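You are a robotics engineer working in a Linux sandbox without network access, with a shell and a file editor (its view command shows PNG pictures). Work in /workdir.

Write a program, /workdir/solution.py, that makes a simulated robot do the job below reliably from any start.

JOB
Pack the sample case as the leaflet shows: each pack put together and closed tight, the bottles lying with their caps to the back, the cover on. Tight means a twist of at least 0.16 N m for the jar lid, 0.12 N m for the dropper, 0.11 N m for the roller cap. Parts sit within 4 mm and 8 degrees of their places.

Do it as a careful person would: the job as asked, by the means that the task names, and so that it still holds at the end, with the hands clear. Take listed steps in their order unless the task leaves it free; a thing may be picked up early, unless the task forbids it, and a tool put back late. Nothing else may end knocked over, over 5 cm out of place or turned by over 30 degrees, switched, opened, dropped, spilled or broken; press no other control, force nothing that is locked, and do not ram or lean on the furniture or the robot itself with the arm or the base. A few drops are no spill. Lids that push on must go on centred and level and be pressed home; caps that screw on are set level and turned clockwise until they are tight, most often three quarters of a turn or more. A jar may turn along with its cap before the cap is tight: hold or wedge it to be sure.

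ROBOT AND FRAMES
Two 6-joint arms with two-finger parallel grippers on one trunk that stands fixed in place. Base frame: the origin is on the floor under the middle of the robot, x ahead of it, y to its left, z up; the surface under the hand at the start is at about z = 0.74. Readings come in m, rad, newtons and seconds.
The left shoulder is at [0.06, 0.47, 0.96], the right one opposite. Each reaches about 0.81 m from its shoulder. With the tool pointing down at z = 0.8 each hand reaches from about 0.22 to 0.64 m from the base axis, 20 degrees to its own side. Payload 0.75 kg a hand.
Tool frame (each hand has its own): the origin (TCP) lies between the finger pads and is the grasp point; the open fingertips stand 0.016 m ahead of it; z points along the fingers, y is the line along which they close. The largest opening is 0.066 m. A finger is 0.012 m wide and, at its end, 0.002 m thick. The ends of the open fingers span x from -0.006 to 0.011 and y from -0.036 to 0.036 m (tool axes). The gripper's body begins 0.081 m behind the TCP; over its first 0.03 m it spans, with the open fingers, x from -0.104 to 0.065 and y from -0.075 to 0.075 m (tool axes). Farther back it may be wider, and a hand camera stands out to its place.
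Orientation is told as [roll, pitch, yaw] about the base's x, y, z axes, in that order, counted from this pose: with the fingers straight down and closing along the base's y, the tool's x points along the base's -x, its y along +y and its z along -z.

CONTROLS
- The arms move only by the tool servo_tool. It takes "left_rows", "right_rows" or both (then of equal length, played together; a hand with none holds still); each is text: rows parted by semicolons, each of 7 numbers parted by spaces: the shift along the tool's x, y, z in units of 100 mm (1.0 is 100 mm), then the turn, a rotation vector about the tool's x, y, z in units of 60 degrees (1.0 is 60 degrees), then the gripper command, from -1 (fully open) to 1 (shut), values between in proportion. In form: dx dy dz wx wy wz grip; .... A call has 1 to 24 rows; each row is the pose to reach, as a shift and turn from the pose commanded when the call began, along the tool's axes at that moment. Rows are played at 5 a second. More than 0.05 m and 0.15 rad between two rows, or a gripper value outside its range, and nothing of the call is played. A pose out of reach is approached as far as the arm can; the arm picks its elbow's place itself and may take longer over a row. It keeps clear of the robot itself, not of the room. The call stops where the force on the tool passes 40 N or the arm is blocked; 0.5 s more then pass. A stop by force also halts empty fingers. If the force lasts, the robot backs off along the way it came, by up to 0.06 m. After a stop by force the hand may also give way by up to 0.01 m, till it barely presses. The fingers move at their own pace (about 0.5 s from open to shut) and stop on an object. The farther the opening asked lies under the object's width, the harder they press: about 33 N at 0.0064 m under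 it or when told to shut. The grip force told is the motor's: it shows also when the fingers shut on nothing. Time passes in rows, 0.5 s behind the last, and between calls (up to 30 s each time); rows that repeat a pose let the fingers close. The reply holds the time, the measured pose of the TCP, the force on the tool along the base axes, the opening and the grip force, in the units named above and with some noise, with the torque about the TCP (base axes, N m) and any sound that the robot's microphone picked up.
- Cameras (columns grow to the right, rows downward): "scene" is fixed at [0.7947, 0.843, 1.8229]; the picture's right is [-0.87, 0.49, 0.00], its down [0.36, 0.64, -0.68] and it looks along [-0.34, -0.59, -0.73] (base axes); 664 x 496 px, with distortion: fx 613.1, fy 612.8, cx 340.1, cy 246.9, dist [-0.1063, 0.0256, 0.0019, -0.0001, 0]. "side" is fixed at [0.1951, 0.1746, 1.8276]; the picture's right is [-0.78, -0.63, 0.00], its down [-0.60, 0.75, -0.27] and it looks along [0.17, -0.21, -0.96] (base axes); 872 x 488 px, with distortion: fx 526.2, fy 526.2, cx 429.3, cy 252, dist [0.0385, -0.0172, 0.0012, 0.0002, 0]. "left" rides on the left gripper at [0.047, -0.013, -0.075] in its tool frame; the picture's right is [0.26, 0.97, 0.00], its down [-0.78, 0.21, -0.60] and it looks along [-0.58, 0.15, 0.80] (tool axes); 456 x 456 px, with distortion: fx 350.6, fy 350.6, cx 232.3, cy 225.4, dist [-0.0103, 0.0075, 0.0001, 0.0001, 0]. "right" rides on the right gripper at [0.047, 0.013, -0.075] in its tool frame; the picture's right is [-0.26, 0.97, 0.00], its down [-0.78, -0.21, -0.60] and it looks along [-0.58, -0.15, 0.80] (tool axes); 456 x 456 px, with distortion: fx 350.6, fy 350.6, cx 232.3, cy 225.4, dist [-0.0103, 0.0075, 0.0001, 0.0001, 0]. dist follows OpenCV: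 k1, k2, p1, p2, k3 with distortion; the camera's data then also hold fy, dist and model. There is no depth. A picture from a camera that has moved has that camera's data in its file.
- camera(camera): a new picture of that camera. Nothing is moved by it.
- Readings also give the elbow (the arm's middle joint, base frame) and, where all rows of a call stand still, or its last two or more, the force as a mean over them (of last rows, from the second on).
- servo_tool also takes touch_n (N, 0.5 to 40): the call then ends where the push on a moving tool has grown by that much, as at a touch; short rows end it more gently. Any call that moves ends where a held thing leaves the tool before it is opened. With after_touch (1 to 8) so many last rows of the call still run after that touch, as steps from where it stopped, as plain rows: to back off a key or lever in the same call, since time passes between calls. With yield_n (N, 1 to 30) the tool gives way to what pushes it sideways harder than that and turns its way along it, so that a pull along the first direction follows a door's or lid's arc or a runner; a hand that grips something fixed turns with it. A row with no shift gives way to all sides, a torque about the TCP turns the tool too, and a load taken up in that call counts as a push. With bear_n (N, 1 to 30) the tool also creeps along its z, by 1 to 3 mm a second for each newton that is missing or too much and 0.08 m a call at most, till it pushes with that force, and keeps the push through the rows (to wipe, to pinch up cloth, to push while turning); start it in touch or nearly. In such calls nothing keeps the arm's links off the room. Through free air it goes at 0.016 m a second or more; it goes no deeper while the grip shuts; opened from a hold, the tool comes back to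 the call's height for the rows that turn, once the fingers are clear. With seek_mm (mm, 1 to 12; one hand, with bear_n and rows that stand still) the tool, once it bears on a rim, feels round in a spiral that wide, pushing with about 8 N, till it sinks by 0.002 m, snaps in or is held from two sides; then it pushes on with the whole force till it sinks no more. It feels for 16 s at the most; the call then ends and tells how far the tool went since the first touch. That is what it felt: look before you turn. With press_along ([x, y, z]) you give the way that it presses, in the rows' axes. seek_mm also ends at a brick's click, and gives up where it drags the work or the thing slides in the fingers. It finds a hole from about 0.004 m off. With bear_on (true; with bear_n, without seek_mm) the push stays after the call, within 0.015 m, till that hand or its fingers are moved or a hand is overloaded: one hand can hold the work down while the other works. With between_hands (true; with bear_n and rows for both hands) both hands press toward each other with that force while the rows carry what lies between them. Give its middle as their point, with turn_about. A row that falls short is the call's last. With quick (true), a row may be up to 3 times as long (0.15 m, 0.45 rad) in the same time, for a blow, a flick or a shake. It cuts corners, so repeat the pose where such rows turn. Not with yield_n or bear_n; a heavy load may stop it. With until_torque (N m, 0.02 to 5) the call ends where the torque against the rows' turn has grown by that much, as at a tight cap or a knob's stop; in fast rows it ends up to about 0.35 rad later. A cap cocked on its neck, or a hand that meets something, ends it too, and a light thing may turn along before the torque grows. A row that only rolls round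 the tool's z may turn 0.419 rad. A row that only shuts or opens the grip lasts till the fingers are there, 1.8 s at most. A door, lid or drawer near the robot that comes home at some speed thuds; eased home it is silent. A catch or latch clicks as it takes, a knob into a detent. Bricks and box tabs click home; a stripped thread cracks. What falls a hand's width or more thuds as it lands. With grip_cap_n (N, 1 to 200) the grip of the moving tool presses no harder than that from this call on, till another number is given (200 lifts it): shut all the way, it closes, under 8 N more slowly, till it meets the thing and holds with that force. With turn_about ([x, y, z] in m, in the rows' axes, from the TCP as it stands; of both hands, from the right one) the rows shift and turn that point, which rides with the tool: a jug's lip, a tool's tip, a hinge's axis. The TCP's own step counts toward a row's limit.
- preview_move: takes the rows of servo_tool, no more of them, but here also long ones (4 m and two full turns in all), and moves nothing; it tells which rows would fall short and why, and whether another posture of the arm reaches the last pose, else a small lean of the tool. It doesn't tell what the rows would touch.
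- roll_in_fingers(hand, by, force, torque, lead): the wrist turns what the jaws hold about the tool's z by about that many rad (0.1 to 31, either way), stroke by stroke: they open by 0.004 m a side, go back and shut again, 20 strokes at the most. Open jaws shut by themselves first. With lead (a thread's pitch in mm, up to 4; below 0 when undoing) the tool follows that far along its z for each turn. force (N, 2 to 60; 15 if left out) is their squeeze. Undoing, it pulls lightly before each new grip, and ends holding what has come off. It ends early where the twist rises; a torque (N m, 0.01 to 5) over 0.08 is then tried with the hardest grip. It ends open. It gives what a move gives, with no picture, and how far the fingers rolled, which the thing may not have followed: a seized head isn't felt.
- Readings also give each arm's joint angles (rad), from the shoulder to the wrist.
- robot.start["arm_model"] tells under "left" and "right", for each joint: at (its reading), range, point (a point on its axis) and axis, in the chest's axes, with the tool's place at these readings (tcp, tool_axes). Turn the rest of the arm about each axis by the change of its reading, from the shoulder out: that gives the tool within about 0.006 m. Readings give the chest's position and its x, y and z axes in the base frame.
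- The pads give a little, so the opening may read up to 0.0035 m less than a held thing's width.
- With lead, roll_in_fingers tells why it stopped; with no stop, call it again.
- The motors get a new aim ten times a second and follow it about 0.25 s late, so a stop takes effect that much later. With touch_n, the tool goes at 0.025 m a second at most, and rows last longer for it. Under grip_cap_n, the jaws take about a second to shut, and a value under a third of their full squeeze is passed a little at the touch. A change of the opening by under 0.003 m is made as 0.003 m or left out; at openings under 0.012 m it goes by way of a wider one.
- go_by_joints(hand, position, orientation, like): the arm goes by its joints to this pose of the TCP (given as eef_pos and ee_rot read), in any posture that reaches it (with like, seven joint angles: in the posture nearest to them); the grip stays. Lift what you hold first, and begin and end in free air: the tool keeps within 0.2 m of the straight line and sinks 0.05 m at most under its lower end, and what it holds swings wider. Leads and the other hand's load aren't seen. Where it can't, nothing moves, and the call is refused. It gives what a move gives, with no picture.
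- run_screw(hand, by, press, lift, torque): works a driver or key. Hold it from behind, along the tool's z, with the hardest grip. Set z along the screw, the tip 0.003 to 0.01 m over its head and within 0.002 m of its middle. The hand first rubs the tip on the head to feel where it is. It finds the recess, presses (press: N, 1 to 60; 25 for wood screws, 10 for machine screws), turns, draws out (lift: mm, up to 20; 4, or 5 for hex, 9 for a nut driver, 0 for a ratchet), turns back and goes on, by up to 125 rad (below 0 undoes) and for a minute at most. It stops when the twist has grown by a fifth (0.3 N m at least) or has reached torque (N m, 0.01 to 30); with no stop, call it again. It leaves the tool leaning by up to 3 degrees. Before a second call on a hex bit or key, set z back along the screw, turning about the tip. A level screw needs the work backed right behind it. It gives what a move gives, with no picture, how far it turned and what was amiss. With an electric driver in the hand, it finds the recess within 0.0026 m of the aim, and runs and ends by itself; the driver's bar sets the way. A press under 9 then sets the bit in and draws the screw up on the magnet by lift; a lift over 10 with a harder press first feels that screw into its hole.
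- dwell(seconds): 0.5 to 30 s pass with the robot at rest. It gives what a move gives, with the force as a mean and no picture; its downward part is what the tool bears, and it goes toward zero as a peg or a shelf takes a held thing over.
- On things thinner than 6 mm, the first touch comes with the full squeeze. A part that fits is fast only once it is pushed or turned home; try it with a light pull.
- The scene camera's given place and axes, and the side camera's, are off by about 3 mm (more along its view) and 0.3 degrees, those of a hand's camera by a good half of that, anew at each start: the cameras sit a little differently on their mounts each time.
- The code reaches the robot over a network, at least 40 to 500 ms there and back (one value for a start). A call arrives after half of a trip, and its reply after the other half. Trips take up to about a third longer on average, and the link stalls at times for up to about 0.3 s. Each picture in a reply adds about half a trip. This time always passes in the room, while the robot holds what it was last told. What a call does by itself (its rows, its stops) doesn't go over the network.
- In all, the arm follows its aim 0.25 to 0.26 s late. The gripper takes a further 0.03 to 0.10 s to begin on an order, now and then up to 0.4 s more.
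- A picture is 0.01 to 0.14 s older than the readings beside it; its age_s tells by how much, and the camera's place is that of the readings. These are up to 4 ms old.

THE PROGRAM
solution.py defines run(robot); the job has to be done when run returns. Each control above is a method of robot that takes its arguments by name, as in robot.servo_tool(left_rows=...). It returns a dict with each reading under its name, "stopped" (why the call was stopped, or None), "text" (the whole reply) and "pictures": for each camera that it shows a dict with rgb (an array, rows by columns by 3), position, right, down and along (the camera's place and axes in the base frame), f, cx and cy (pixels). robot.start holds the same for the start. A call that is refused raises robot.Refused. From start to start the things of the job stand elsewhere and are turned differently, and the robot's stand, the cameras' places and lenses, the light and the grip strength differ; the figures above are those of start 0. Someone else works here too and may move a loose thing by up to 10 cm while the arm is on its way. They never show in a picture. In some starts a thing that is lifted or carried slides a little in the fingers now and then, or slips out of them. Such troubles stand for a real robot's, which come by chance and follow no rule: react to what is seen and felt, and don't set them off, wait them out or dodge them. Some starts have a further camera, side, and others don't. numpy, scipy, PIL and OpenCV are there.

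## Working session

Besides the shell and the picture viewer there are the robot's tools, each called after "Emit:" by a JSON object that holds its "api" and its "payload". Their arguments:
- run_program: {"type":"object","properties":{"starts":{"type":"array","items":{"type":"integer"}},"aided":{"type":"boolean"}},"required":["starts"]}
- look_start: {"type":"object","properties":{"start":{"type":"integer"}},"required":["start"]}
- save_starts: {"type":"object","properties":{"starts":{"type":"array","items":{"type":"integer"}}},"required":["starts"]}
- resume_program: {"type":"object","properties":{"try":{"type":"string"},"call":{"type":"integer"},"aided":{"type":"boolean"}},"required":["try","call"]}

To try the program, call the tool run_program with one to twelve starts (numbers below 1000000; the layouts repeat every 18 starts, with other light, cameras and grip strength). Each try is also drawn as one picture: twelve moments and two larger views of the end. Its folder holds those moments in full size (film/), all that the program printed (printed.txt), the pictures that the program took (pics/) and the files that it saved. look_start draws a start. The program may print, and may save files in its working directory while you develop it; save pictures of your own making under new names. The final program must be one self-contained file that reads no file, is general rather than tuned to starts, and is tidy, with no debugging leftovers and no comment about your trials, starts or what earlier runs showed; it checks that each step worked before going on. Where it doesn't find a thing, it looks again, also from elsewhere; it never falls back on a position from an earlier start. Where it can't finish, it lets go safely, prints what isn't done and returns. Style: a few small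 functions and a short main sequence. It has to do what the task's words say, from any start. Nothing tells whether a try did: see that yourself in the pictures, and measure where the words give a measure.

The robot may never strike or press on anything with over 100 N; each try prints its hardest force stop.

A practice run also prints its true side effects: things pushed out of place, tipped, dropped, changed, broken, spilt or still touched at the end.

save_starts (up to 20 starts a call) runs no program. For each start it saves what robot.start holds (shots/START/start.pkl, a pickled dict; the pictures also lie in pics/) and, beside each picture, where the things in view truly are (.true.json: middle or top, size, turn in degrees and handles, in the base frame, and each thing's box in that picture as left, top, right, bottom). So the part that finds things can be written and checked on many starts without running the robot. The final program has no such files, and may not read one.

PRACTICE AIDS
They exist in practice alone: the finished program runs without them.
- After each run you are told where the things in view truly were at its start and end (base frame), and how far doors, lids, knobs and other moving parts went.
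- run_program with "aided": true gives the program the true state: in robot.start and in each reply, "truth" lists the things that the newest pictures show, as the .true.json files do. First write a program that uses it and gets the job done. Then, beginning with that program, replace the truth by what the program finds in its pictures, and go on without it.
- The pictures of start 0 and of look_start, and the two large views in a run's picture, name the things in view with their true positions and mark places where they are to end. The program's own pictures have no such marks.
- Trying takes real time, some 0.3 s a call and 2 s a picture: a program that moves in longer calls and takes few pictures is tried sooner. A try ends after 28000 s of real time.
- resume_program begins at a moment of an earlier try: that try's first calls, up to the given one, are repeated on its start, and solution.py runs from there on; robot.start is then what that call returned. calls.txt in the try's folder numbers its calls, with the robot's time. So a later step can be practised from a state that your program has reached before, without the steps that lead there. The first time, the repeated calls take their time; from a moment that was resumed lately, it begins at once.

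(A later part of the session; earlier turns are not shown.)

```bash
cd /workdir; cat src/a_geom.py src/b_kin.py src/c_vision.py
```

```text
"""Packs the sample case as its leaflet shows, with two arms and their hand cameras.

Everything is found by fitting the edges of known shapes to pictures. The arms and their cameras are
first calibrated on the case; each grasp, joint and placement is then measured again at close range.
"""
import itertools
from collections import Counter, namedtuple
from contextlib import contextmanager, suppress
from functools import lru_cache

import cv2
import numpy as np
from scipy.optimize import least_squares
from scipy.spatial import ConvexHull
from scipy.spatial.distance import cdist
from scipy.spatial.transform import Rotation

MM, DEG = 0.001, np.pi / 180
X, Y, Z = np.eye(3)
norm, inv = np.linalg.norm, np.linalg.inv


class Trouble(Exception):
    """A step did not work; it may be tried again."""


# ---------------------------------------------------------------- poses (4 x 4 matrices)

def screw(step):
    """The pose that shifts by step[:3] and turns by the rotation vector step[3:]."""
    pose = np.eye(4)
    pose[:3, :3] = cv2.Rodrigues(np.array(step[3:], float))[0]
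    pose[:3, 3] = step[:3]
    return pose


def unscrew(pose):
    return np.r_[pose[:3, 3], Rotation.from_matrix(pose[:3, :3]).as_rotvec()]


def small_step(a, b):
    """The step from pose a to the nearby pose b, in a's axes."""
    m = a[:3, :3].T @ b[:3, :3]
    return np.r_[(b[:3, 3] - a[:3, 3]) @ a[:3, :3], np.array([m[2, 1] - m[1, 2], m[0, 2] - m[2, 0], m[1, 0] - m[0, 1]]) / 2]


def shift(by):
    pose = np.eye(4)
    pose[:3, 3] = by
    return pose


def turn(by):
    return screw([0, 0, 0, *by])


def frame(origin, z, y):
    """The pose at origin with this z axis and its y axis as near to y as may be."""
    pose = shift(origin)
    pose[:3, 2] = unit(z)
    pose[:3, 0] = unit(np.cross(y, z))
    pose[:3, 1] = np.cross(pose[:3, 2], pose[:3, 0])
    return pose


def carry(pose, points):
    return np.asarray(points) @ pose[:3, :3].T + pose[:3, 3]


def unit(vector):
    return np.asarray(vector) / (norm(vector, axis=-1, keepdims=True) + 1e-12)


def angle(a, b):
    return np.arccos(np.clip(unit(a) @ unit(b), -1, 1))


def heading(azimuth):
    return np.array([np.cos(azimuth), np.sin(azimuth), 0.0])


def between(a, b, share):
    return a @ screw(unscrew(inv(a) @ b) * share)


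# ---------------------------------------------------------------- shapes (sizes given in mm)

def ring(radius, z, x=0, y=0, count=48):
    return np.array([radius * heading(a) + [x, y, z] for a in np.arange(count) * 2 * np.pi / count])


def rectangle(length, width, z, x=0, y=0):
    return np.array([[x + i * length / 2, y + j * width / 2, z] for i, j in ((1, 1), (-1, 1), (-1, -1), (1, -1))])


def lathe(*profile):
    return np.vstack([ring(radius, z) for radius, z in profile])


def block(length, width, foot, top, x=0, y=0):
    return np.vstack([rectangle(length, width, z, x, y) for z in (foot, top)])


def hull_edges(hull):
    """Each edge of a convex hull as (start, end, normal of one face, normal of the other)."""
    normals = hull.equations[:, :3]
    return [(*hull.points[np.delete(corners, k)], normals[i], normals[j])
            for i, corners in enumerate(hull.simplices) for k, j in enumerate(hull.neighbors[i])
            if j > i and normals[i] @ normals[j] < 0.9999]


class Shape:
    """Convex pieces plus outlines drawn on them, with points along every edge that a camera may see."""

    def __init__(self, *pieces, marks=(), step=2.0, clear=False, cut=-np.inf):
        hulls = [ConvexHull(np.asarray(piece) * MM) for piece in pieces]
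        self.planes = [np.unique(hull.equations.round(7), axis=0) for hull in hulls]
        self.corners = np.vstack([hull.points[hull.vertices] for hull in hulls])
        self.middle = (self.corners.min(0) + self.corners.max(0)) / 2
        self.radius = norm(self.corners - self.middle, axis=1).max()
        self.pieces, self.clear = pieces, clear
        self.round = self.distance(carry(turn(Z * 0.3), self.corners)).max() < 0.3 * MM
        edges = [edge for hull in hulls for edge in hull_edges(hull)]
        edges += [(a * MM, b * MM, Z, -Z) for mark in marks for a, b in zip(mark, np.roll(mark, 1, 0))]
        samples = []
        for a, b, one, other in edges:
            count = max(1, round(norm(b - a) / (step * MM)))
            samples += [(a + (b - a) * (k + 0.5) / count, b - a, one, other) for k in range(count)]
        samples = np.array([row for row in samples if row[0][2] > cut * MM])
        self.points, self.tangents, self.faces = samples[:, 0], unit(samples[:, 1]), samples[:, 2:]
        self.sharp = (self.faces[:, 0] * self.faces[:, 1]).sum(1) < 0.45
        self.skin = self.points[np.unique((self.points / (self.radius / 4)).round(), axis=0, return_index=True)[1]]

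    def distance(self, points):
        """About how far the points lie outside the shape (below zero inside)."""
        return np.min([(points @ p[:, :3].T + p[:, 3]).max(-1) for p in self.planes], axis=0)

    def hides(self, points, eye, margin):
        """Which points cannot be seen from eye, with the shape grown by margin."""
        hidden = np.zeros(len(points), bool)
        for planes in self.planes:
            start = points @ planes[:, :3].T + planes[:, 3] - margin
            rate = (eye - points) @ planes[:, :3].T + 1e-12
            cross = -start / rate
            enter = np.where(rate < 0, cross, 0).max(1, initial=0)
            hidden |= enter < np.where(rate > 0, cross, 1).min(1, initial=1)
        return hidden

    def outline(self, eye, creases=True):
        """Points and tangents of the silhouettes and creases that show from eye."""
        front = np.einsum('nkj,nj->nk', self.faces, eye - self.points) > 0
        shown = np.flatnonzero((front[:, 0] != front[:, 1]) | (creases & self.sharp & front[:, 0]))
        shown = shown if self.clear else shown[~self.hides(self.points[shown], eye, -0.2 * MM)]
        return self.points[shown], self.tangents[shown]


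# ---------------------------------------------------------------- the arms' geometry

UPPER_ARM, FOREARM, HAND = np.array([0.05955, 0, 0.3]), 0.3, 0.2
LOWEST = np.array([-1.9, -1.815, -1.2, -3.054, 0.15, -3.054])
HIGHEST = np.array([1.9, 1.222, 1.536, 3.054, 2.199, 3.054])
TO_ELBOW, TO_WRIST, TO_TOOL = shift(UPPER_ARM), shift(X * FOREARM), frame(X * HAND, X, Y)
DOWN = frame([0, 0, 0], -Z, Y)


def links(q):
    """The poses of upper arm, forearm and tool, seen from the shoulder."""
    upper = turn(Z * q[0]) @ turn(Y * q[1])
    fore = upper @ TO_ELBOW @ turn(Y * q[2])
    return upper, fore, fore @ TO_WRIST @ turn(X * q[3]) @ turn(Y * q[4]) @ turn(X * q[5]) @ TO_TOOL


def posture(pose):
    """The joint angles, wrist bent forward, that put the tool there, seen from the shoulder; None if it is too far."""
    wrist = pose[:3, 3] - pose[:3, 2] * HAND
    far, upper = norm(wrist), norm(UPPER_ARM)
    if not 0.1 < far < upper + FOREARM:
        return None
    rise = np.arcsin(wrist[2] / far)
    waist = np.arctan2(wrist[1], wrist[0])
    shoulder = angle(UPPER_ARM, X) - rise - np.arccos((upper ** 2 + far ** 2 - FOREARM ** 2) / (2 * upper * far))
    slope = np.arccos((FOREARM ** 2 + far ** 2 - upper ** 2) / (2 * FOREARM * far)) - rise
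    m = (turn(Z * waist) @ turn(Y * slope))[:3, :3].T @ pose[:3, :3] @ TO_TOOL[:3, :3].T
    return np.array([waist, shoulder, slope - shoulder, np.arctan2(m[1, 0], -m[2, 0]),
                     np.arccos(np.clip(m[0, 0], -1, 1)), np.arctan2(m[0, 1], m[0, 2])])


def is_sound(q, margin):
    """Whether the joints are clear of their ends, and the wrist of the waist's axis."""
    outreach = carry(links(q)[1], X * FOREARM) @ heading(q[0])
    return (q > LOWEST + margin).all() and (q < HIGHEST - margin).all() and outreach > 0.09 + margin / 4


def jacobian(q):
    """The step of the tool, in its own axes, for a turn of each joint."""
    tool = links(q)[2]
    return np.array([small_step(tool, links(q + 1e-5 * joint)[2]) for joint in np.eye(6)]).T / 1e-5


def sag_and_slack(q):
    """How far each soft joint hangs off its command, and how far its friction lets it trail to either side."""
    upper, fore, tool = links(q)
    outward = heading(q[0])
    load = (9.05 * fore[:3, 3] + 12.5 * carry(fore, X * FOREARM) + 0.7 * tool[:3, 2]) @ outward
    sag = [0, 3.18 * load, 6 * fore[:3, 0] @ outward, 0, 0, 0]
    return np.array(sag) / 1000, np.array([2.2, 10 + 1.1 * load, 4.5, 2.5, 3, 3]) / 1000


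def finger(side, back):
    """The corners (mm) of a shut finger, from its tip back to the sections given as (z, x from, x to, y from, y to)."""
    sections = [(16.4, -1.6, 8.4, 0.2, 2.0), (-39, -21.1, 19.5, 5.4, 25.8), *back]
    return np.array([(x, side * y, z) for z, x0, x1, y0, y1 in sections for x in (x0, x1) for y in (y0, y1)])


def finger_balls():
    """Balls (x, y, z, radius) that fill the shut finger on the side of +y."""
    rows = []
    for z, count in ((15.5, 4), (12, 4), (8, 4), (3, 3), (-4, 3), (-13, 3), (-25, 2), (-41, 2), (-62, 3)):
        x0, x1, y0, y1 = (np.interp(-z, (-16.4, 39, 62), ends) for ends in
                          ((-1.6, -21, -32), (8.4, 19.5, 32), (0.2, 5.4, 6), (2, 26, 28)))
        radius = (y1 - y0) / 2
        rows += [(x, y0 + radius, z, radius) for x in np.linspace(x0 + radius, x1 - radius, count)]
    return np.array(rows) * MM


PADS = np.array([3, 0, 10]) * MM
FINGER_TIPS = [Shape(finger(side, []), step=1.5, cut=-30) for side in (1, -1)]
FINGERS = [Shape(finger(side, []), finger(side, [(-52, -28, 31, 5.5, 28), (-76, -32, 30, 6, 28)])[4:], step=9)
           for side in (1, -1)]
PALM = Shape(block(60, 154, -114, -76), block(84, 84, -230, -114), block(80, 46, -150, -90, x=-76), step=30)
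FINGER_BALLS = finger_balls()
PALM_BALLS = np.array([(x, y, -96, 21) for x in (-12, 12) for y in (-60, -36, -12, 12, 36, 60)]
                      + [(53, y, -82, 15) for y in (-13, 13)] + [(-86, y, -118, 29) for y in (-5, 5)]
                      + [(-45, 0, -122, 20), (0, 0, -130, 36), (0, 0, -165, 45), (0, 0, -200, 45)]) * MM
FOREARM_BALLS = np.array([(0, 0, 0, 95)] + [(x, 0, 0, 45) for x in np.arange(50, 300, 50)]) * MM
CAMERA = {side: frame([0.0474, -0.0126 * side, -0.0758 + 0.0006 * side], [-0.5767, 0.1531 * side, 0.8025],
                      [-0.7756, 0.2059 * side, -0.5967]) for side in (1, -1)}


# ---------------------------------------------------------------- pictures

def sample(image, pixels):
    """The image at these (column, row) places, zero outside it."""
    flat = pixels.reshape(-1, 2).astype(np.float32)
    grid = np.pad(flat, ((0, -len(flat) % 1024 + 1024), (0, 0))).reshape(-1, 1024, 2)
    values = cv2.remap(image, grid, None, cv2.INTER_LINEAR).reshape(-1, image.shape[2])
    return values[:len(flat)].reshape(*pixels.shape[:-1], image.shape[2])


class View:
    """An undistorted picture with its edges, and the pose that its camera was said to have."""

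    def __init__(self, picture):
        self.focus = np.array([picture['f'], picture.get('fy', picture['f'])])
        self.centre = np.array([picture['cx'], picture['cy']])
        matrix = np.r_[np.c_[np.diag(self.focus), self.centre], [Z]]
        self.size = np.array(picture['rgb'].shape[1::-1])
        maps = cv2.initUndistortRectifyMap(matrix, np.array(picture.get('dist', np.zeros(5)), float), None, matrix,
                                           tuple(map(int, self.size)), cv2.CV_32FC1)
        self.rgb = cv2.remap(np.uint8(picture['rgb']), *maps, cv2.INTER_CUBIC, borderMode=cv2.BORDER_REPLICATE)
        self.told = frame(picture['position'], picture['along'], picture['down'])
        self.pose = self.told
        self.blockers = []

    @lru_cache(8)
    def tensor(self):
        """The products of the colour gradients at each pixel, and the level under which they are faint."""
        rgb = cv2.GaussianBlur(np.float32(self.rgb), (0, 0), 0.7)
        across, down = (cv2.Scharr(rgb, -1, *order, scale=1 / 32) for order in ((1, 0), (0, 1)))
        xx, xy, yy = (across * across).sum(2), (across * down).sum(2), (down * down).sum(2)
        grain = float(np.percentile((xx + yy)[::3, ::3], 30)) ** 0.5
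        return np.dstack([xx, xy, yy, (0.5 + grain + 0.006 * cv2.blur(rgb.mean(2), (9, 9))) ** 2])

    @lru_cache(40)
    def flow(self, blur):
        """How clearly there is an edge at each pixel, in thousandths, as a vector at twice the angle of its normal."""
        xx, xy, yy, faint = np.moveaxis(self.tensor(), -1, 0)
        return np.int16(1000 * cv2.GaussianBlur(np.dstack([xx - yy, 2 * xy]) / (xx + yy + faint)[..., None], (0, 0), blur))

    def project(self, points):
        return points[..., :2] / np.maximum(points[..., 2:], 0.005) * self.focus + self.centre

    def inside(self, pixels, border=3):
        return ((pixels > border) & (pixels < self.size - 1 - border)).all(-1)

    def normals(self, points, tangents):
        """The directions in the picture across edges that are given in the camera's frame."""
        along = tangents[..., :2] * points[..., 2:] - points[..., :2] * tangents[..., 2:]
        return unit(along[..., ::-1] * [1, -1])

    def hidden(self, points, but=(), extra=0.0):
        """Which points (in the camera's frame) lie behind known things other than these, grown by extra."""
        hidden = np.zeros(len(points), bool)
        for owner, shape, pose, margin in self.blockers if len(points) else ():
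            middle = carry(pose, shape.middle)
            share = np.clip(points @ middle / (points ** 2).sum(1), 0, 1)
            near = norm(points * share[:, None] - middle, axis=1) < shape.radius + 0.005
            if owner not in but and near.any():
                back = inv(pose)
                hidden[near] |= shape.hides(carry(back, points[near]), back[:3, 3], margin + extra)
        return hidden

    def outline(self, shape, pose, but=(), creases=True):
        """The edge points and tangents of a shape at this pose (in the camera's frame) that are in sight."""
        points, tangents = shape.outline(inv(pose)[:3, 3], creases)
        seen = carry(pose, points)
        keep = np.unique((self.project(seen) / 3).round() @ [1, 1j], return_index=True)[1]
        keep = np.sort(keep[self.inside(self.project(seen[keep])) & (seen[keep, 2] > 0.02)])
        keep = keep[~self.hidden(seen[keep], but)]
        return points[keep], tangents[keep]

    def agreement(self, outline, poses, blur):
        """For each pose, the sum over the outline of how clearly the picture has an edge along it (0 to 1 each)."""
        points = outline[0] @ np.swapaxes(poses[..., :3, :3], -1, -2) + poses[..., None, :3, 3]
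        first = poses.reshape(-1, 4, 4)[poses.size // 32]
        u, v = self.normals(carry(first, outline[0]), outline[1] @ first[:3, :3].T).T
        return np.tensordot(sample(self.flow(blur), self.project(points)), np.c_[u * u - v * v, 2 * u * v] / 1000)

    def edges(self, outline, pose, reach):
        """How far (pixels) the picture's edges lie off the outline, their weights, the rates by a step of pose,
        and how many points match, less those that do so only because they all run one way."""
        points = carry(pose, outline[0])
        normals = self.normals(points, outline[1] @ pose[:3, :3].T)
        steps = np.arange(-np.ceil(reach) - 1, np.ceil(reach) + 2)
        across = self.project(points)[:, None] + steps[:, None] * normals[:, None]
        aside = (normals[:, ::-1] * [1, -1])[:, None]
        xx, xy, yy, faint = np.moveaxis(sum(sample(self.tensor(), across + k * aside) for k in (-1, 0, 1)) / 3, -1, 0)
        u, v = normals.T[..., None]
        power = np.maximum(u * u * xx + 2 * u * v * xy + v * v * yy, 1e-6)
        clearness = np.maximum(2 * power - xx - yy, 0) / (xx + yy + faint + 1e-6)
        before, peak, after = (np.log(power)[:, k:len(steps) - 2 + k] for k in range(3))
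        offsets = steps[1:-1] + (after - before) / np.maximum(2 * (2 * peak - before - after), 1e-6)
        weights = clearness[:, 1:-1] ** 2 * np.exp(-2 * (offsets / reach) ** 2) * ((peak > before) & (peak >= after))
        best = np.arange(len(points)), weights.argmax(1)
        pull = normals * self.focus / points[:, 2:]
        pull = np.c_[pull, -(pull * points[:, :2]).sum(1) / points[:, 2]] @ pose[:3, :3]
        weights = weights[best]
        one_way = abs((weights - weights.sum() / max(len(weights), 1)) @ (normals @ [1, 1j]) ** 2)
        return np.clip(offsets[best], -reach, reach), weights, np.c_[pull, np.cross(outline[0], pull)], weights.sum() - one_way


class Sight(namedtuple('Sight', 'view shape but creases', defaults=[(), True])):
    """A shape in a picture; the things listed in `but` do not hide it."""

    def outline(self, pose):
        return self.view.outline(self.shape, pose, self.but, self.creases)


Fit = namedtuple('Fit', 'x spread match count information')


def fit(sights, place, spread, reaches=(6, 6, 4, 3, 2, 2, 2), x=None, worth=np.inf):
    """Finds the x, near zero within spread, for which the shapes at the poses place(x) best lie on the edges.

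    Neighbouring edge points err alike, so all of a sight's points count for `worth` separate ones at the most.
    """
    spread = np.asarray(spread, float)
    x = np.zeros(len(spread)) if x is None else np.array(x, float)
    free = np.flatnonzero(spread)
    for count, reach in enumerate(reaches):
        poses = place(x)
        if count % 3 == 0:
            outlines = [sight.outline(pose) for sight, pose in zip(sights, poses)]
            nudged = [place(x + 1e-5 * np.eye(len(x))[i]) for i in free]
            rates = [np.array([small_step(pose, n[k]) for n in nudged]).T / 1e-5 for k, pose in enumerate(poses)]
        information, gradient, match = np.diag(spread[free] ** -2.0), -x[free] / spread[free] ** 2, []
        for sight, outline, pose, rate in zip(sights, outlines, poses, rates):
            offsets, weights, pull, matched = sight.view.edges(outline, pose, reach)
            match.append(matched)
            pull, weights = pull @ rate, weights / (1 + weights.sum() / worth)
            information += pull.T @ (pull * weights[:, None])
            gradient += pull.T @ (weights * offsets)
        x[free] += np.linalg.solve(information, gradient)
    left = np.zeros(len(x))
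    left[free] = np.sqrt(np.diag(inv(information)))
    return Fit(x, left, np.array(match), np.array([len(o[0]) for o in outlines]), information)
```

```bash
cd /workdir; cat src/d_arm.py src/e_things.py src/f_cell.py
```

```text
# ---------------------------------------------------------------- an arm

WIDEST = 0.0661
STIFFNESS = np.array([250, 265, 400, 60, 100, 12.0])
LEARNING = np.array([0.1, 0.25, 0.15, 0, 0, 0])
ERROR_SPREAD = np.r_[[0.03] * 6, [0.01, 0.01, 0.005, 0.006, 0.006, 0.02], 0.0012, 0.0012, 0.0025, [0.004] * 3]


class Arm:
    """One arm: its readings, their calibration, and motion that makes up for sag and friction.

    Joint angles (q) are as the motors read them. `errors` holds what lies between them and the truth:
    six joint offsets, a step of the shoulder and a step of the camera on its mount.
    """

    def __init__(self, cell, name, side):
        self.cell, self.name, self.side = cell, name, side
        self.shoulder = shift([0.06, 0.47 * side, 0.96])
        self.signs = np.array([-side, 1, 1, -side, 1, -side])
        self.errors, self.trails = np.zeros(18), np.zeros((2, 6))
        self.grip = WIDEST
        self.home = self.posture(shift([0.28, 0.42 * side, 1.05]) @ DOWN)
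        self.read(cell.robot.start)
        self.forget()

    def read(self, reply):
        q = np.delete(reply[self.name + '_joint angles'], 2) * self.signs - [0, 0, np.pi / 2, 0, 0, 0]
        told = shift(reply[self.name + '_eef_pos'])
        told[:3, :3] = Rotation.from_euler('xyz', reply[self.name + '_ee_rot']).as_matrix() @ DOWN[:3, :3]
        weights = np.repeat([8.0, 1.5], 3)
        rates, rest = jacobian(q) * weights[:, None], small_step(self.shoulder @ links(q)[2], told) * weights
        self.q = q + np.linalg.solve(rates.T @ rates + np.eye(6), rates.T @ rest)
        self.opening = reply[self.name + '_opening']
        self.holding = self.opening > 4 * MM and reply[self.name + '_grip_force'] > 1
        self.force, self.torque = np.array(reply[self.name + '_force']), np.array(reply[self.name + '_wrist_torque'])

    def tool(self, q, errors=None):
        errors = self.errors if errors is None else errors
        return self.shoulder @ screw(errors[6:12]) @ links(q + errors[:6])[2]

    @property
    def pose(self):
        return self.tool(self.q)

    @property
    def aim(self):
        return self.tool(self.goal)

    @property
    def mount(self):
        return CAMERA[self.side] @ screw(self.errors[12:])

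    def posture(self, pose, margin=0.06):
        q = posture(inv(self.shoulder @ screw(self.errors[6:12])) @ pose)
        return q - self.errors[:6] if q is not None and is_sound(q - self.errors[:6], margin) else None

    def line(self, q, poses):
        """The joint angles along these poses, going on from q; None where the arm cannot follow them."""
        path = [q]
        for pose in poses:
            path.append(self.posture(pose, 0.01))
            if path[-1] is None or abs(path[-1] - path[-2]).max() > 0.45:
                return None
        return path[1:]

    def balls(self, q, opening=None, load=None):
        """Balls (x, y, z, radius) that fill forearm and hand; load adds points (tool frame) of what it holds."""
        _, fore, tool = (self.shoulder @ screw(self.errors[6:12]) @ link for link in links(q + self.errors[:6]))
        one = FINGER_BALLS + [0, (self.opening if opening is None else opening) / 2, 0, 0]
        hand = np.vstack([one, one * [1, -1, 1, 1], PALM_BALLS] + ([] if load is None else [np.c_[load, 0 * load[:, 0]]]))
        return np.vstack([np.c_[carry(pose, balls[:, :3]), balls[:, 3]] for pose, balls in
                          ((fore, FOREARM_BALLS), (tool, hand))])

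    def pieces(self, opening=None, fingers=FINGERS):
        """The fingers as (shape, pose in the tool's frame)."""
        half = (self.opening if opening is None else opening) / 2
        return [(shape, shift(Y * half * side)) for shape, side in zip(fingers, (1, -1))]

    def command(self, q):
        """The pose to order so that the joints come to rest at q and press with the force `push`."""
        sag, slack = sag_and_slack(q)
        self.leaning = np.clip(self.leaning + (q + self.trim - self.target) / 0.0015, -1, 1)
        self.goal, self.target = q, q + self.trim
        bend = self.push @ self.aim[:3, :3] @ jacobian(q)[:3] / STIFFNESS if self.push.any() else 0
        trail = self.trails.mean(0) + (slack + (self.trails[1] - self.trails[0]) / 2) * self.leaning
        return self.shoulder @ links(self.target - sag + trail + bend)[2]

    def swing(self, q):
        """Goes straight in joint space, and learns how far the joints trail when they turn one way or the other."""
        self.trim = np.zeros(6)
        fine = [links(part)[2] for part in np.linspace(self.goal, q, 21)]
        longest = max(max(norm(step[:3]) / 0.035, norm(step[3:]) / 0.11) for step in map(small_step, fine, fine[1:]))
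        count = int(max(20 * longest, abs(q - self.goal).max() / 0.15)) + 1
        self.play([q + (self.goal - q) * left / count for left in [*range(count - 1, 0, -1), 0.4, 0.1, 0]])
        self.trails += LEARNING * np.clip(q - self.q, -0.01, 0.01) * [self.leaning == -1, self.leaning == 1]

    def anchor(self):
        """Orders the present pose outright, so that the rows that follow count from a known one."""
        order = self.command(self.goal)
        like = np.insert((self.goal + [0, 0, np.pi / 2, 0, 0, 0]) * self.signs, 2, 0)
        turned = Rotation.from_matrix(order[:3, :3] @ DOWN[:3, :3]).as_euler('xyz')
        self.cell.call('go_by_joints', hand=self.name, position=order[:3, 3].tolist(), orientation=turned.tolist(),
                       like=like.tolist())
        self.order = order

    def play(self, path):
        """Plays a row for each set of joint angles, and more where one would be too long."""
        poses = [self.order]
        for q in path:
            poses += steps(poses[-1], self.command(q), 0.047, 0.142)
        for first in range(1, len(poses), 24):
            orders = poses[first:first + 24]
            rows = [[*unscrew(inv(self.order) @ order) * np.repeat([10, 3 / np.pi], 3), 1 - 2 * self.grip / WIDEST]
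                    for order in orders]
            text = ';'.join(' '.join(f'{number:.5f}' for number in row) for row in rows)
            self.order = orders[-1]
            stopped = self.cell.call('servo_tool', **{self.name + '_rows': text})['stopped']
            if stopped:
                self.forget()
            self.cell.check_holds()
            if stopped:
                raise Trouble(f'the {self.name} arm was stopped: {stopped}')

    def forget(self):
        """Takes the measured pose for the commanded one, as the robot does after a stop."""
        self.goal = self.target = self.q
        self.leaning, self.trim, self.push = np.zeros(6), np.zeros(6), np.zeros(3)
        self.order = self.shoulder @ links(self.q)[2]

    def follow(self, poses):
        path = self.line(self.goal, poses)
        if path is None:
            raise Trouble(f'the {self.name} arm cannot reach there')
        self.play(path)

    def move(self, pose, speed=0.1):
        """Goes in a straight line."""
        self.follow(steps(self.aim, pose, speed / 5))

    @property
    def lag(self):
        return self.aim[:3, 3] - self.pose[:3, 3]

    def correct(self, free=np.zeros(3)):
        """Trims the big joints so that the next move makes up the lag, except along the direction `free`."""
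        rates = self.aim[:3, :3] @ jacobian(self.goal)[:3, :3]
        lag = self.lag - free * (self.lag @ free)
        self.trim[:3] += 0.6 * np.linalg.solve(rates.T @ rates + 0.002 * np.eye(3), rates.T @ lag)

    def settle(self, within=MM, free=np.zeros(3)):
        for _ in range(3):
            if norm(self.lag - free * (self.lag @ free)) > within:
                self.correct(free)
                self.play([self.goal])

    def press(self, force):
        self.push = np.array(force, float)
        self.play([self.goal] * 2)

        self.grip = float(np.clip(opening, 0, WIDEST))
        self.play([self.goal] * 2)


def steps(start, end, length=0.02, turned=0.12):
    """Poses along the straight way from start (left out) to end."""
    step = unscrew(inv(start) @ end)
    count = int(max(norm(step[:3]) / length, norm(step[3:]) / turned)) + 1
    return [start @ screw(step * (k + 1) / count) for k in range(count)]


# ---------------------------------------------------------------- the things (mm; z runs from the foot up)

BOARD_TOP, TABLE_TOP, FOAM_TOP = 0.75, 0.74, 26


def dome(radius, top):
    return [(radius * np.cos(a), top - radius + radius * np.sin(a)) for a in np.array([0, 30, 60, 85]) * DEG]


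SHAPES = {
    'case': Shape(block(158, 254, 0, 6), np.vstack([block(144, 240, 6, 24.8), rectangle(141.6, 237.6, FOAM_TOP)]), step=4,
                  marks=[ring(27.2, FOAM_TOP, 34, 84), rectangle(48.5, 48.5, FOAM_TOP, -38, 84),
                         rectangle(108, 35.5, FOAM_TOP, 0, 18), rectangle(82.5, 22.8, FOAM_TOP, 0, -29),
                         rectangle(90, 42.4, FOAM_TOP, 0, -83)]),
    'board': Shape(block(320, 880, -10, 0), step=6),
    'leaflet': Shape(np.vstack([rectangle(2, 420, -2), rectangle(2, 420, 259, x=150)]), block(182, 418, -10, -7, x=99), step=8),
    'hanger': Shape(block(64, 60, 0, 3), block(44, 3, 3, 61.5, y=28), block(44, 3, 3, 61.5, y=-28),
                    block(48, 60, 61.5, 64.5), step=3),
    'jar': Shape(lathe((26.2, 0), (26.2, 22)), lathe((23.8, 22), (23.8, 32)), marks=[ring(21.6, 32), ring(21.7, 4.8)],
                 clear=True),
    'cup': Shape(lathe((20, 0), (20.4, 27)), lathe((24, 27), (24, 28)), marks=[ring(18.5, 28)]),
    'liner': Shape(lathe((15, 0), (17, 6.5)), lathe((23.6, 6.5), (23.6, 8))),
    'lid': Shape(lathe((26.5, 0), (26.5, 17)), marks=[ring(24.3, 0)]),
    'dropper bottle': Shape(lathe((16.2, 0), (16.2, 52.5), (13.7, 58.2), (8.8, 61.8)), lathe((8.8, 61.8), (8.8, 76))),
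    'dropper': Shape(lathe((2, -52), (3.5, -44), (3.5, 0)), lathe((11.5, 0), (11.5, 17)), lathe((6.7, 17), *dome(6.7, 42))),
    'roller bottle': Shape(lathe((8.8, 0), (9.9, 1.2), (9.9, 50.3), (8.2, 52)), lathe((7.4, 52), (7.4, 63))),
    'insert': Shape(lathe((5.2, 0), (5.4, 8)), lathe((7.5, 8), (7.5, 16)), lathe(*dome(4.5, 20)), step=1),
    'roller cap': Shape(lathe((10, 0), (10, 26.4)), marks=[ring(8.3, 0)]),
    'perfume bottle': Shape(block(23, 39.4, 0.2, 59.8), lathe((8.3, 59.8), (8.3, 71)), lathe((5.6, 71), (5.6, 82))),
    'perfume cap': Shape(lathe((11.3, 0), (11.3, 27)), marks=[ring(8.3, 0)]),
    'compact': Shape(block(45.2, 45.2, 0, 18), marks=[ring(10.9, 18), ring(13.1, 18)]),
    'cover': Shape(block(248, 152, 0, 56), lathe((11.7, 56), (11.7, 74.3)), clear=True, step=4),
}
HANGING = shift(Z * 64.5 * MM)
TABLE = Shape(block(900, 1300, -300, -10, x=285), block(3000, 200, -300, 1000, y=-750), step=500)
STAND = Shape(block(430, 1210, 760, 835, x=-30), *(np.vstack([ring(radius, z, 60, y, 12) for z in (835, top)])
                                                   for y in (470, -470) for radius, top in ((110, 855), (80, 1020))), step=500)
UNKNOWN = Shape(block(900, 1400, -120, 0, x=640), step=500)


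class Thing:
    """Something with a shape and a pose, which is given in the frame of its parent: a hand, a thing or the room."""

    def __init__(self, name, shape):
        self.name, self.shape = name, shape
        self.parent, self.local, self.last = None, None, None
        self.tight = False

    @property
    def known(self):
        return self.local is not None and (not isinstance(self.parent, Thing) or self.parent.known)

    @property
    def pose(self):
        return self.local if self.parent is None else self.parent.pose @ self.local

    @property
    def root(self):
        """The hand that carries it, or the lowest thing of its pack."""
        return self if self.parent is None else self.parent.root if isinstance(self.parent, Thing) else self.parent

    @property
    def base(self):
        """The lowest thing of its pack, case and hanger left out."""
        return self.parent if isinstance(self.parent, Thing) and self.parent.name not in ('case', 'hanger') else self

    def distance(self, points):
        return self.shape.distance(carry(inv(self.pose), points))

    def put(self, pose, parent=None):
        self.parent, self.local = parent, pose if parent is None else inv(parent.pose) @ pose

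    def lose(self):
        self.last, self.parent, self.local = self.pose, None, None

    def seen(self, view):
        """Its pose in the camera's frame when the picture was taken."""
        moved = view.hands[self.root][0] @ inv(self.root.pose) if self.root in view.hands else np.eye(4)
        return inv(view.pose) @ moved @ self.pose

    @property
    def middle(self):
        return carry(self.pose, self.shape.middle)

    def bears(self, other):
        return other is self or isinstance(other.parent, Thing) and self.bears(other.parent)


# ---------------------------------------------------------------- the work cell

class Cell:
    """Both arms, what is known of the things, and moves that keep clear of them."""

    def __init__(self, robot):
        self.robot = robot
        self.left, self.right = self.arms = Arm(self, 'left', 1), Arm(self, 'right', -1)
        self.things = {name: Thing(name, shape) for name, shape in SHAPES.items()}
        self.room, self.heard = [], ''
        self.random = np.random.default_rng(0)

    def __getitem__(self, name):
        return self.things[name]

    def call(self, control, **arguments):
        try:
            reply = getattr(self.robot, control)(**arguments)
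        except self.robot.Refused as refusal:
            raise Trouble(f'{control} was refused: {refusal}')
        if 'time_s' in reply:
            self.heard += ''.join(line for line in reply['text'].splitlines() if line.startswith('heard'))
            for arm in self.arms:
                arm.read(reply)
        return reply

    def other(self, arm):
        return self.right if arm is self.left else self.left

    def known(self):
        return [thing for thing in self.things.values() if thing.known]

    def loose(self):
        """The things that rest by themselves and that anybody may move."""
        return [thing for thing in self.known() if thing.parent is None and thing.name not in ('board', 'leaflet')]

    def held(self, arm):
        return next((thing for thing in self.known() if thing.parent is arm), None)

    def check_holds(self):
        """Raises Trouble if a hand no longer has its thing."""
        for arm, other in self.arms, self.arms[::-1]:
            if (thing := self.held(arm)) and not arm.holding:
                thing.put(thing.pose, other) if other.holding and not self.held(other) else thing.lose()
                raise Trouble(f'the {thing.name} slipped out of the {arm.name} hand')

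    def pack(self, root):
        """Everything that a hand carries, or a thing with all that is on it."""
        return [thing for thing in self.known() if thing.root is root]

    def on(self, thing):
        """A thing with all that is on it."""
        return [part for part in self.things.values() if thing.bears(part)]

    def look(self, arm=None):
        """A picture from a hand's camera, or else from the scene camera."""
        self.call('dwell', seconds=0.5)
        self.check_holds()
        name = arm.name if arm else 'scene'
        view = View(self.call('camera', camera=name)['pictures'][name])
        view.arm, view.hands = arm, {hand: (hand.pose, hand.opening) for hand in self.arms}
        if arm:
            view.q, view.rest = arm.q, inv(arm.shoulder @ links(arm.q)[2] @ CAMERA[arm.side]) @ view.told
            view.pose = arm.pose @ CAMERA[arm.side] @ view.rest @ screw(arm.errors[12:])
        self.furnish(view)
        return view

    def furnish(self, view):
        """Tells a view all that is known to stand in its way."""
        view.blockers = [(thing, thing.shape, thing.seen(view), 0.5 * MM) for thing in self.known()
                         if not thing.shape.clear and thing.name != 'board']
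        for hand, (pose, opening) in view.hands.items():
            tool, margin = (inv(hand.mount), 0.7 * MM) if hand is view.arm else (inv(view.pose) @ pose, 2 * MM)
            view.blockers += [((hand, k), shape, tool @ at, margin) for k, (shape, at) in enumerate(hand.pieces(opening))]
            view.blockers += [] if hand is view.arm else [(hand, PALM, tool, margin)]

    def load(self, arm):
        """Points (tool frame) on all that a hand carries."""
        back = inv(arm.pose)
        return np.vstack([np.zeros((0, 3))] + [carry(back @ thing.pose, thing.shape.skin) for thing in self.pack(arm)])

    def obstacles(self, arm, but=()):
        things = [(thing.shape, thing.pose) for thing in self.known() if thing.root is not arm and thing not in but]
        things += [(STAND, np.eye(4)), *self.room] + ([(TABLE, self['board'].pose)] if self['board'].known else [])
        return [(shape, carry(pose, shape.middle), inv(pose)) for shape, pose in things]

    def clearance(self, arm, path, opening=None, load=None, but=(), obstacles=None):
        """How far the arm and its load stay from everything else on this path, up to 40 mm."""
        load = self.load(arm) if load is None else load
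        balls = np.vstack([arm.balls(q, opening, load) for q in path])
        least = 40 * MM
        for shape, middle, back in self.obstacles(arm, but) if obstacles is None else obstacles:
            near = balls[norm(balls[:, :3] - middle, axis=1) < balls[:, 3] + shape.radius + least]
            least = np.min(shape.distance(carry(back, near[:, :3])) - near[:, 3], initial=least)
        other = self.other(arm)
        return least if other in but else min(least, between_balls(balls, other.balls(other.q)))

    def park(self, arm):
        if not self.pack(arm) and arm.goal is not arm.home:
            self.travel(arm, arm.home, alone=False)
            arm.goal = arm.home

    def rise(self, arm):
        """Lifts a hand and its load above whatever may stand on the table."""
        q, load = arm.goal, self.load(arm)
        while (arm.balls(q, None, load) @ [0, 0, 1, -1]).min() < BOARD_TOP + 0.085 and is_sound(q - 0.03 * np.eye(6)[1], 0):
            q = q - 0.03 * np.eye(6)[1]
        if q is not arm.goal:
            self.travel(arm, q, alone=False)

    @contextmanager
    def wary(self, height):
        """Keeps the arms out of the room over the table up to this height, where there may be things not yet seen."""
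        self.room.append((UNKNOWN, shift(Z * (BOARD_TOP + height))))
        try:
            yield
        finally:
            self.room.pop()

    def travel(self, arm, goal, margin=20 * MM, alone=True):
        """Takes the arm to these joint angles on a free way, which may begin and end close to things."""
        if alone:
            self.park(self.other(arm))
        start, load, obstacles = arm.goal, self.load(arm), self.obstacles(arm)
        ends = [(arm.tool(q)[:3, 3], self.clearance(arm, [q], load=load, obstacles=obstacles)) for q in (start, goal)]

        def free(a, b):
            shares = np.linspace(0, 1, int(abs((b - a) * [4, 4, 3, 2, 2, 1]).max() / 0.1) + 2)[1:]
            for share in sorted(shares, key=lambda s: round(s * len(shares)) % 4):
                q = a + share * (b - a)
                at = arm.tool(q)[:3, 3]
                needed = min(margin, *(room - 2 * MM + 0.15 * norm(at - end) for end, room in ends))
                if not is_sound(q, -0.04) or self.clearance(arm, [q], load=load, obstacles=obstacles) < needed:
                    return False
            return True

        way = find_way(start, goal, free, self.random)
        while way:
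            last = next(k for k in range(len(way) - 1, -1, -1) if k == 0 or free(arm.goal, way[k]))
            arm.swing(way[last])
            del way[:last + 1]


def between_balls(a, b):
    return (cdist(a[:, :3], b[:, :3]) - a[:, 3:] - b[:, 3]).min()


def find_way(start, goal, free, random):
    """Joint angles to pass from start to goal, each step free: straight, or by growing a tree from both ends."""
    trees, lift = ([[start]], [[goal]]), np.array([0, -1, 0, 0, 0, 0.0])
    if free(start, goal):
        return [goal]
    for count in range(400):
        own, far = trees[count % 2], trees[1 - count % 2]
        way = own[0] if count < 8 else own[random.integers(len(own))]
        step = lift * 0.1 * (1 + count // 2) if count < 8 else random.normal(0.2 * lift, 0.3) * random.uniform(0.3, 1.5)
        new = np.clip(way[-1] + step, LOWEST + 0.05, HIGHEST - 0.05)
        if not free(way[-1], new):
            continue
        own.append(way + [new])
        meeting = min(far, key=lambda other: norm(other[-1] - new) + other[-1][1])
        if free(new, meeting[-1]):
            whole = own[-1] + meeting[::-1]
            return (whole[::-1] if count % 2 else whole)[1:]
    raise Trouble('found no free way')
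```

```bash
cd /workdir; cat src/g_calib.py src/h_measure.py
```

```text
# ---------------------------------------------------------------- calibration

def grid(*axes):
    return np.array(list(itertools.product(*axes)))


def span(half, step):
    return np.arange(-round(half / step), round(half / step) + 1) * step


def looking_at(cell, arm, target, distances, count, tilt=0.9):
    """Random postures, well clear of everything, in which the hand's camera looks at the target."""
    found, obstacles = [], cell.obstacles(arm)
    for _ in range(40 * count):
        lean = heading(cell.random.uniform(0, 2 * np.pi)) * tilt * cell.random.uniform() ** 0.5
        camera = shift(target) @ turn(lean) @ turn(Z * cell.random.uniform(0, 2 * np.pi)) @ DOWN
        tool = camera @ shift(-Z * cell.random.uniform(*distances)) @ turn(-X * 10 * DEG) @ inv(arm.mount)
        q = arm.posture(tool, 0.15)
        if q is not None and cell.clearance(arm, [q], obstacles=obstacles) > 30 * MM:
            found.append(q)
        if len(found) == count:
            break
    return found


def camera_at(arm, q, rest, errors):
    return arm.tool(q, errors) @ CAMERA[arm.side] @ rest @ screw(errors[12:])


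def most_telling(arm, options, count):
    """The postures that together tell most about the arm's errors, in an order that keeps the way short."""
    rates = []
    for q in options:
        poses = [camera_at(arm, q, np.eye(4), errors) for errors in np.vstack([np.zeros(18), np.diag(ERROR_SPREAD)])]
        rates.append(np.array([small_step(poses[0], pose) for pose in poses[1:]]) / np.repeat([0.001, 0.003], 3))
    information, chosen = np.eye(18), []
    for _ in range(min(count, len(options))):
        best = np.argmax([np.linalg.slogdet(information + rate @ rate.T)[1] for rate in rates])
        information += rates[best] @ rates[best].T
        chosen.append(options.pop(best))
        del rates[best]
    order = [arm.q]
    while chosen:
        order.append(chosen.pop(np.argmin([norm(q - order[-1]) for q in chosen])))
    return order[1:]


def measure_mount(arm, views):
    """Where the camera sits on the hand, from the open fingers in its pictures."""
    sights = [Sight(view, shape, [(arm, k)], False) for view in views for k, shape in enumerate(FINGER_TIPS)]

    def place(x):
        return [inv(CAMERA[arm.side] @ screw(x)) @ pose for _, pose in arm.pieces(WIDEST)] * len(views)

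    shifts = grid(span(5 * MM, 0.5 * MM), span(5 * MM, 0.5 * MM), span(9 * MM, MM), [0], [0], [0])
    score = 0
    for sight, pose in zip(sights[:4], place(np.zeros(6))):
        poses = np.repeat(pose[None], len(shifts), 0)
        poses[:, :3, 3] -= shifts[:, :3]
        score += sight.view.agreement(sight.outline(pose), poses, 1.5)
    return fit(sights, place, ERROR_SPREAD[12:] * 3, (5, 4, 3, 2, 2), shifts[score.argmax()])


def aim_at_case(cell, view, doubt):
    """Corrects a view's pose, which may be turned by doubt (rad), by the case in its picture."""
    case = cell['case']
    cell.furnish(view)
    sight, seen = Sight(view, case.shape, [case]), case.seen(view)
    turns = grid([0], [0], [0], span(doubt, 0.007), span(doubt, 0.007), span(doubt / 2, 0.025))
    best = turns[view.agreement(sight.outline(seen), np.array([screw(-step) for step in turns]) @ seen, 1.5).argmax()]
    found = fit([sight], lambda x: [inv(screw(x)) @ seen], [0.02] * 3 + [0.1] * 3, (8, 8, 6, 4, 3, 2), best)
    view.pose = view.pose @ screw(found.x)
    cell.furnish(view)
    return found.match[0] / max(found.count[0], 50) > 0.3


def aim_at_board(cell, views):
    """Corrects the views' poses and the board's place beside the case; gives the firmness of each view's pose."""
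    case, board = cell['case'], cell['board']

    def place(x):
        return [inv(view.pose @ screw(step)) @ pose for view, step in zip(views, x[6:].reshape(-1, 6))
                for pose in (case.pose, board.pose @ screw(x[:6]))]

    found = fit([Sight(view, thing.shape, [thing]) for view in views for thing in (case, board)], place,
                [0.004, 0.004, 0, 0, 0, 0.01] + ([0.02] * 3 + [0.1] * 3) * len(views), (8, 8, 6, 4, 3, 2, 2, 2))
    board.put(board.pose @ screw(found.x[:6]))
    for view, step in zip(views, found.x[6:].reshape(-1, 6)):
        view.pose = view.pose @ screw(step)
    return [firmness(found.information[k:k + 6, k:k + 6] / 3, 0.0004, 0.0012) for k in range(3, 6 * len(views), 6)]


def firmness(information, shifted, turned):
    """Weights for the misses of a pose that a fit knows this well, and that is further off by these amounts."""
    return np.linalg.cholesky(inv(inv(information) + np.diag(np.repeat([shifted, turned], 3) ** 2))).T


def calibrate(cell, arm):
    """Finds an arm's errors from pictures of the case, taken in very different postures; gives these pictures."""
    views = []
    for q in most_telling(arm, looking_at(cell, arm, cell['case'].pose[:3, 3], (0.24, 0.36), 90), 8):
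        cell.travel(arm, q, 25 * MM)
        views.append(cell.look(arm))
    mount = measure_mount(arm, views)
    mount_weights = firmness(mount.information / 30, 0.0002, 0.0005)
    errors = np.r_[arm.errors[:12], mount.x]
    for doubt in (0.14, 0.03):
        for view in views:
            view.pose = camera_at(arm, view.q, view.rest, errors)
        good = [view for view in views if aim_at_case(cell, view, doubt)]
        weights = aim_at_board(cell, good)

        def misses(x):
            return np.concatenate([x / ERROR_SPREAD, mount_weights @ (x[12:] - mount.x)] + [
                weight @ small_step(view.pose, camera_at(arm, view.q, view.rest, x)) for view, weight in zip(good, weights)])

        errors = least_squares(misses, errors, loss='cauchy', f_scale=2.0, x_scale=ERROR_SPREAD).x
    note('calibrated', arm.name, (errors * 1000).round(1), norm(misses(errors)[18:].reshape(-1, 6), axis=1).round(1), cell['board'].pose[:2, 3] * 1000)
    if (norm(misses(errors)[24:].reshape(-1, 6), axis=1) < 7).sum() < 5:
        raise Trouble(f'could not calibrate the {arm.name} arm')
    arm.errors = errors
    return views


# ---------------------------------------------------------------- measuring things that are about where they should be

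class Match(namedtuple('Match', 'share count')):
    """The share of an outline that lies on edges, and the number of its points in sight."""

    @property
    def evidence(self):
        return (self.share - 0.1) * self.count ** 0.5


Guess = namedtuple('Guess', 'evidence pose parent', defaults=[None])
CERTAIN = 3.5


def best_guess(guesses):
    return max(guesses, key=lambda guess: guess.evidence, default=Guess(0, None))


class Freedom:
    """How far a thing, with all that is on it, may be off: three shifts (mm) and three turns (degrees) in given axes."""

    def __init__(self, cell, thing, shifts, turns, axes):
        self.thing, self.spread = thing, np.r_[np.multiply(shifts, MM), np.multiply(turns, DEG)]
        self.parts = [(part, inv(thing.pose) @ part.pose) for part in cell.on(thing)]
        self.pivot = inv(thing.pose) @ axes

    def move(self, step):
        return self.pivot @ screw(step) @ inv(self.pivot)

    def sights(self, view):
        return [(Sight(view, part.shape, [part]), self.thing.seen(view), local) for part, local in self.parts]

    def search(self, views, fine=MM):
        """The step, on a grid over the whole spread, with most of the outline on edges."""
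        sizes = np.repeat([fine, 1.5 * fine / self.thing.shape.radius], 3)
        axes = [span(2.5 * spread, size) if spread > size else [0] for spread, size in zip(self.spread, sizes)]
        shifts, scored = grid(*axes[:3]), []
        for turned in grid(*axes[3:]):
            score = -0.5 * ((shifts / self.spread[:3]) ** 2).sum(1) - 0.5 * ((turned / self.spread[3:]) ** 2).sum()
            for sight, seen, local in (row for view in views for row in self.sights(view)):
                poses = np.repeat([seen @ self.move([0, 0, 0, *turned]) @ local], len(shifts), 0)
                outline = sight.outline(poses[0])
                poses[:, :3, 3] += shifts @ (seen @ self.pivot)[:3, :3].T
                score += sight.view.agreement(outline, poses, 1.2)
            scored.append((score.max(), *shifts[score.argmax()], *turned))
        return np.array(max(scored)[1:])


def adjust(cell, views, *freedoms, wobble=0.0, search=True):
    """Moves things to where the pictures show them; the cameras after the first may be off by wobble (mm). Gives a Match each."""
    for view in views:
        cell.furnish(view)
    rows = [(i, len(freedoms) + k, *row) for i, freedom in enumerate(freedoms)
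            for k, view in enumerate(views) for row in freedom.sights(view)]

    def place(x):
        x = x.reshape(-1, 6)
        moves = [freedom.move(step) for freedom, step in zip(freedoms, x)] + [screw(step) for step in x[len(freedoms):]]
        return [moves[k] @ seen @ moves[i] @ local for i, k, _, seen, local in rows]

    spread = [freedom.spread for freedom in freedoms] + [np.repeat([wobble * MM * (k > 0), 0], 3) for k in range(len(views))]
    first = [freedom.search(views[:1] if wobble else views) if search else np.zeros(6) for freedom in freedoms]
    reaches = (4, 4, 3, 2, 2, 2) if search else (7, 5, 4, 3, 2, 2)
    found = fit([row[2] for row in rows], place, np.ravel(spread), reaches, np.r_[np.ravel(first), [0] * 6 * len(views)], 8)
    for freedom, step in zip(freedoms, found.x.reshape(-1, 6)):
        freedom.thing.local = freedom.thing.local @ freedom.move(step)
    owners = np.array([row[0] for row in rows])
    counts = np.bincount(owners, found.count)
    matches = [Match(*pair) for pair in zip(np.bincount(owners, found.match) / np.maximum(counts, 20), counts)]
    H.STATE.get('quiet') or note('  adjust', *[(f.thing.name, (x * [1e3, 1e3, 1e3, 57, 57, 57]).round(1).tolist(), round(float(s.share), 2)) for f, x, s in zip(freedoms, found.x.reshape(-1, 6), matches)], found.count)
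    return matches


def resting(cell, thing, doubt=3.0, height=0.1):
    tilt = 2 if abs(thing.pose[2, 2] * norm(thing.pose[:2, 2])) > 0.03 else 0.05
    return Freedom(cell, thing, [doubt, doubt, height], [tilt, tilt, min(2 * doubt, 0.05 * doubt / thing.shape.radius)], shift(thing.middle))


def in_hand(cell, thing, doubt=1.5):
    return Freedom(cell, thing, [doubt, 0.3, doubt], [1, 3 * doubt, 1], thing.root.pose @ shift(PADS))


def in_other_hand(cell, thing, doubt=2.5):
    return Freedom(cell, thing, [doubt] * 3, [doubt / 2] * 3, shift(thing.middle))


def is_absent(match):
    return match.share < 0.15 and match.count > 20


def confirm(thing, match):
    """Gives a thing up for lost if it does not show where it should."""
    if is_absent(match):
        thing.lose()
        raise Trouble(f'the {thing.name} is not where it was')


def measure_held(cell, view, thing):
    """Measures how a thing lies in the hand, also if it has slid. Of the cover, the hand's camera sees too little."""
    start, tries = thing.local, []
    H.STATE['quiet'] = 1
    for doubt in () if thing.name == 'cover' else (1, 1.5, 4.5):
        thing.local = start
        adjust(cell, [view], in_hand(cell, thing, doubt), search=doubt > 1)
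        match, = adjust(cell, [view], in_hand(cell, thing), search=False)
        tries.append(Guess(match.evidence - 0.1 * doubt, thing.local))
    thing.local = best_guess(tries).pose if tries else start
    H.STATE['quiet'] = 0
    note('  held', thing.name, np.array([t.evidence for t in tries]), tries and match.share, (small_step(shift(PADS), thing.local @ inv(start) @ shift(PADS)) * [1e3, 1e3, 1e3, 57, 57, 57]).round(1))
```

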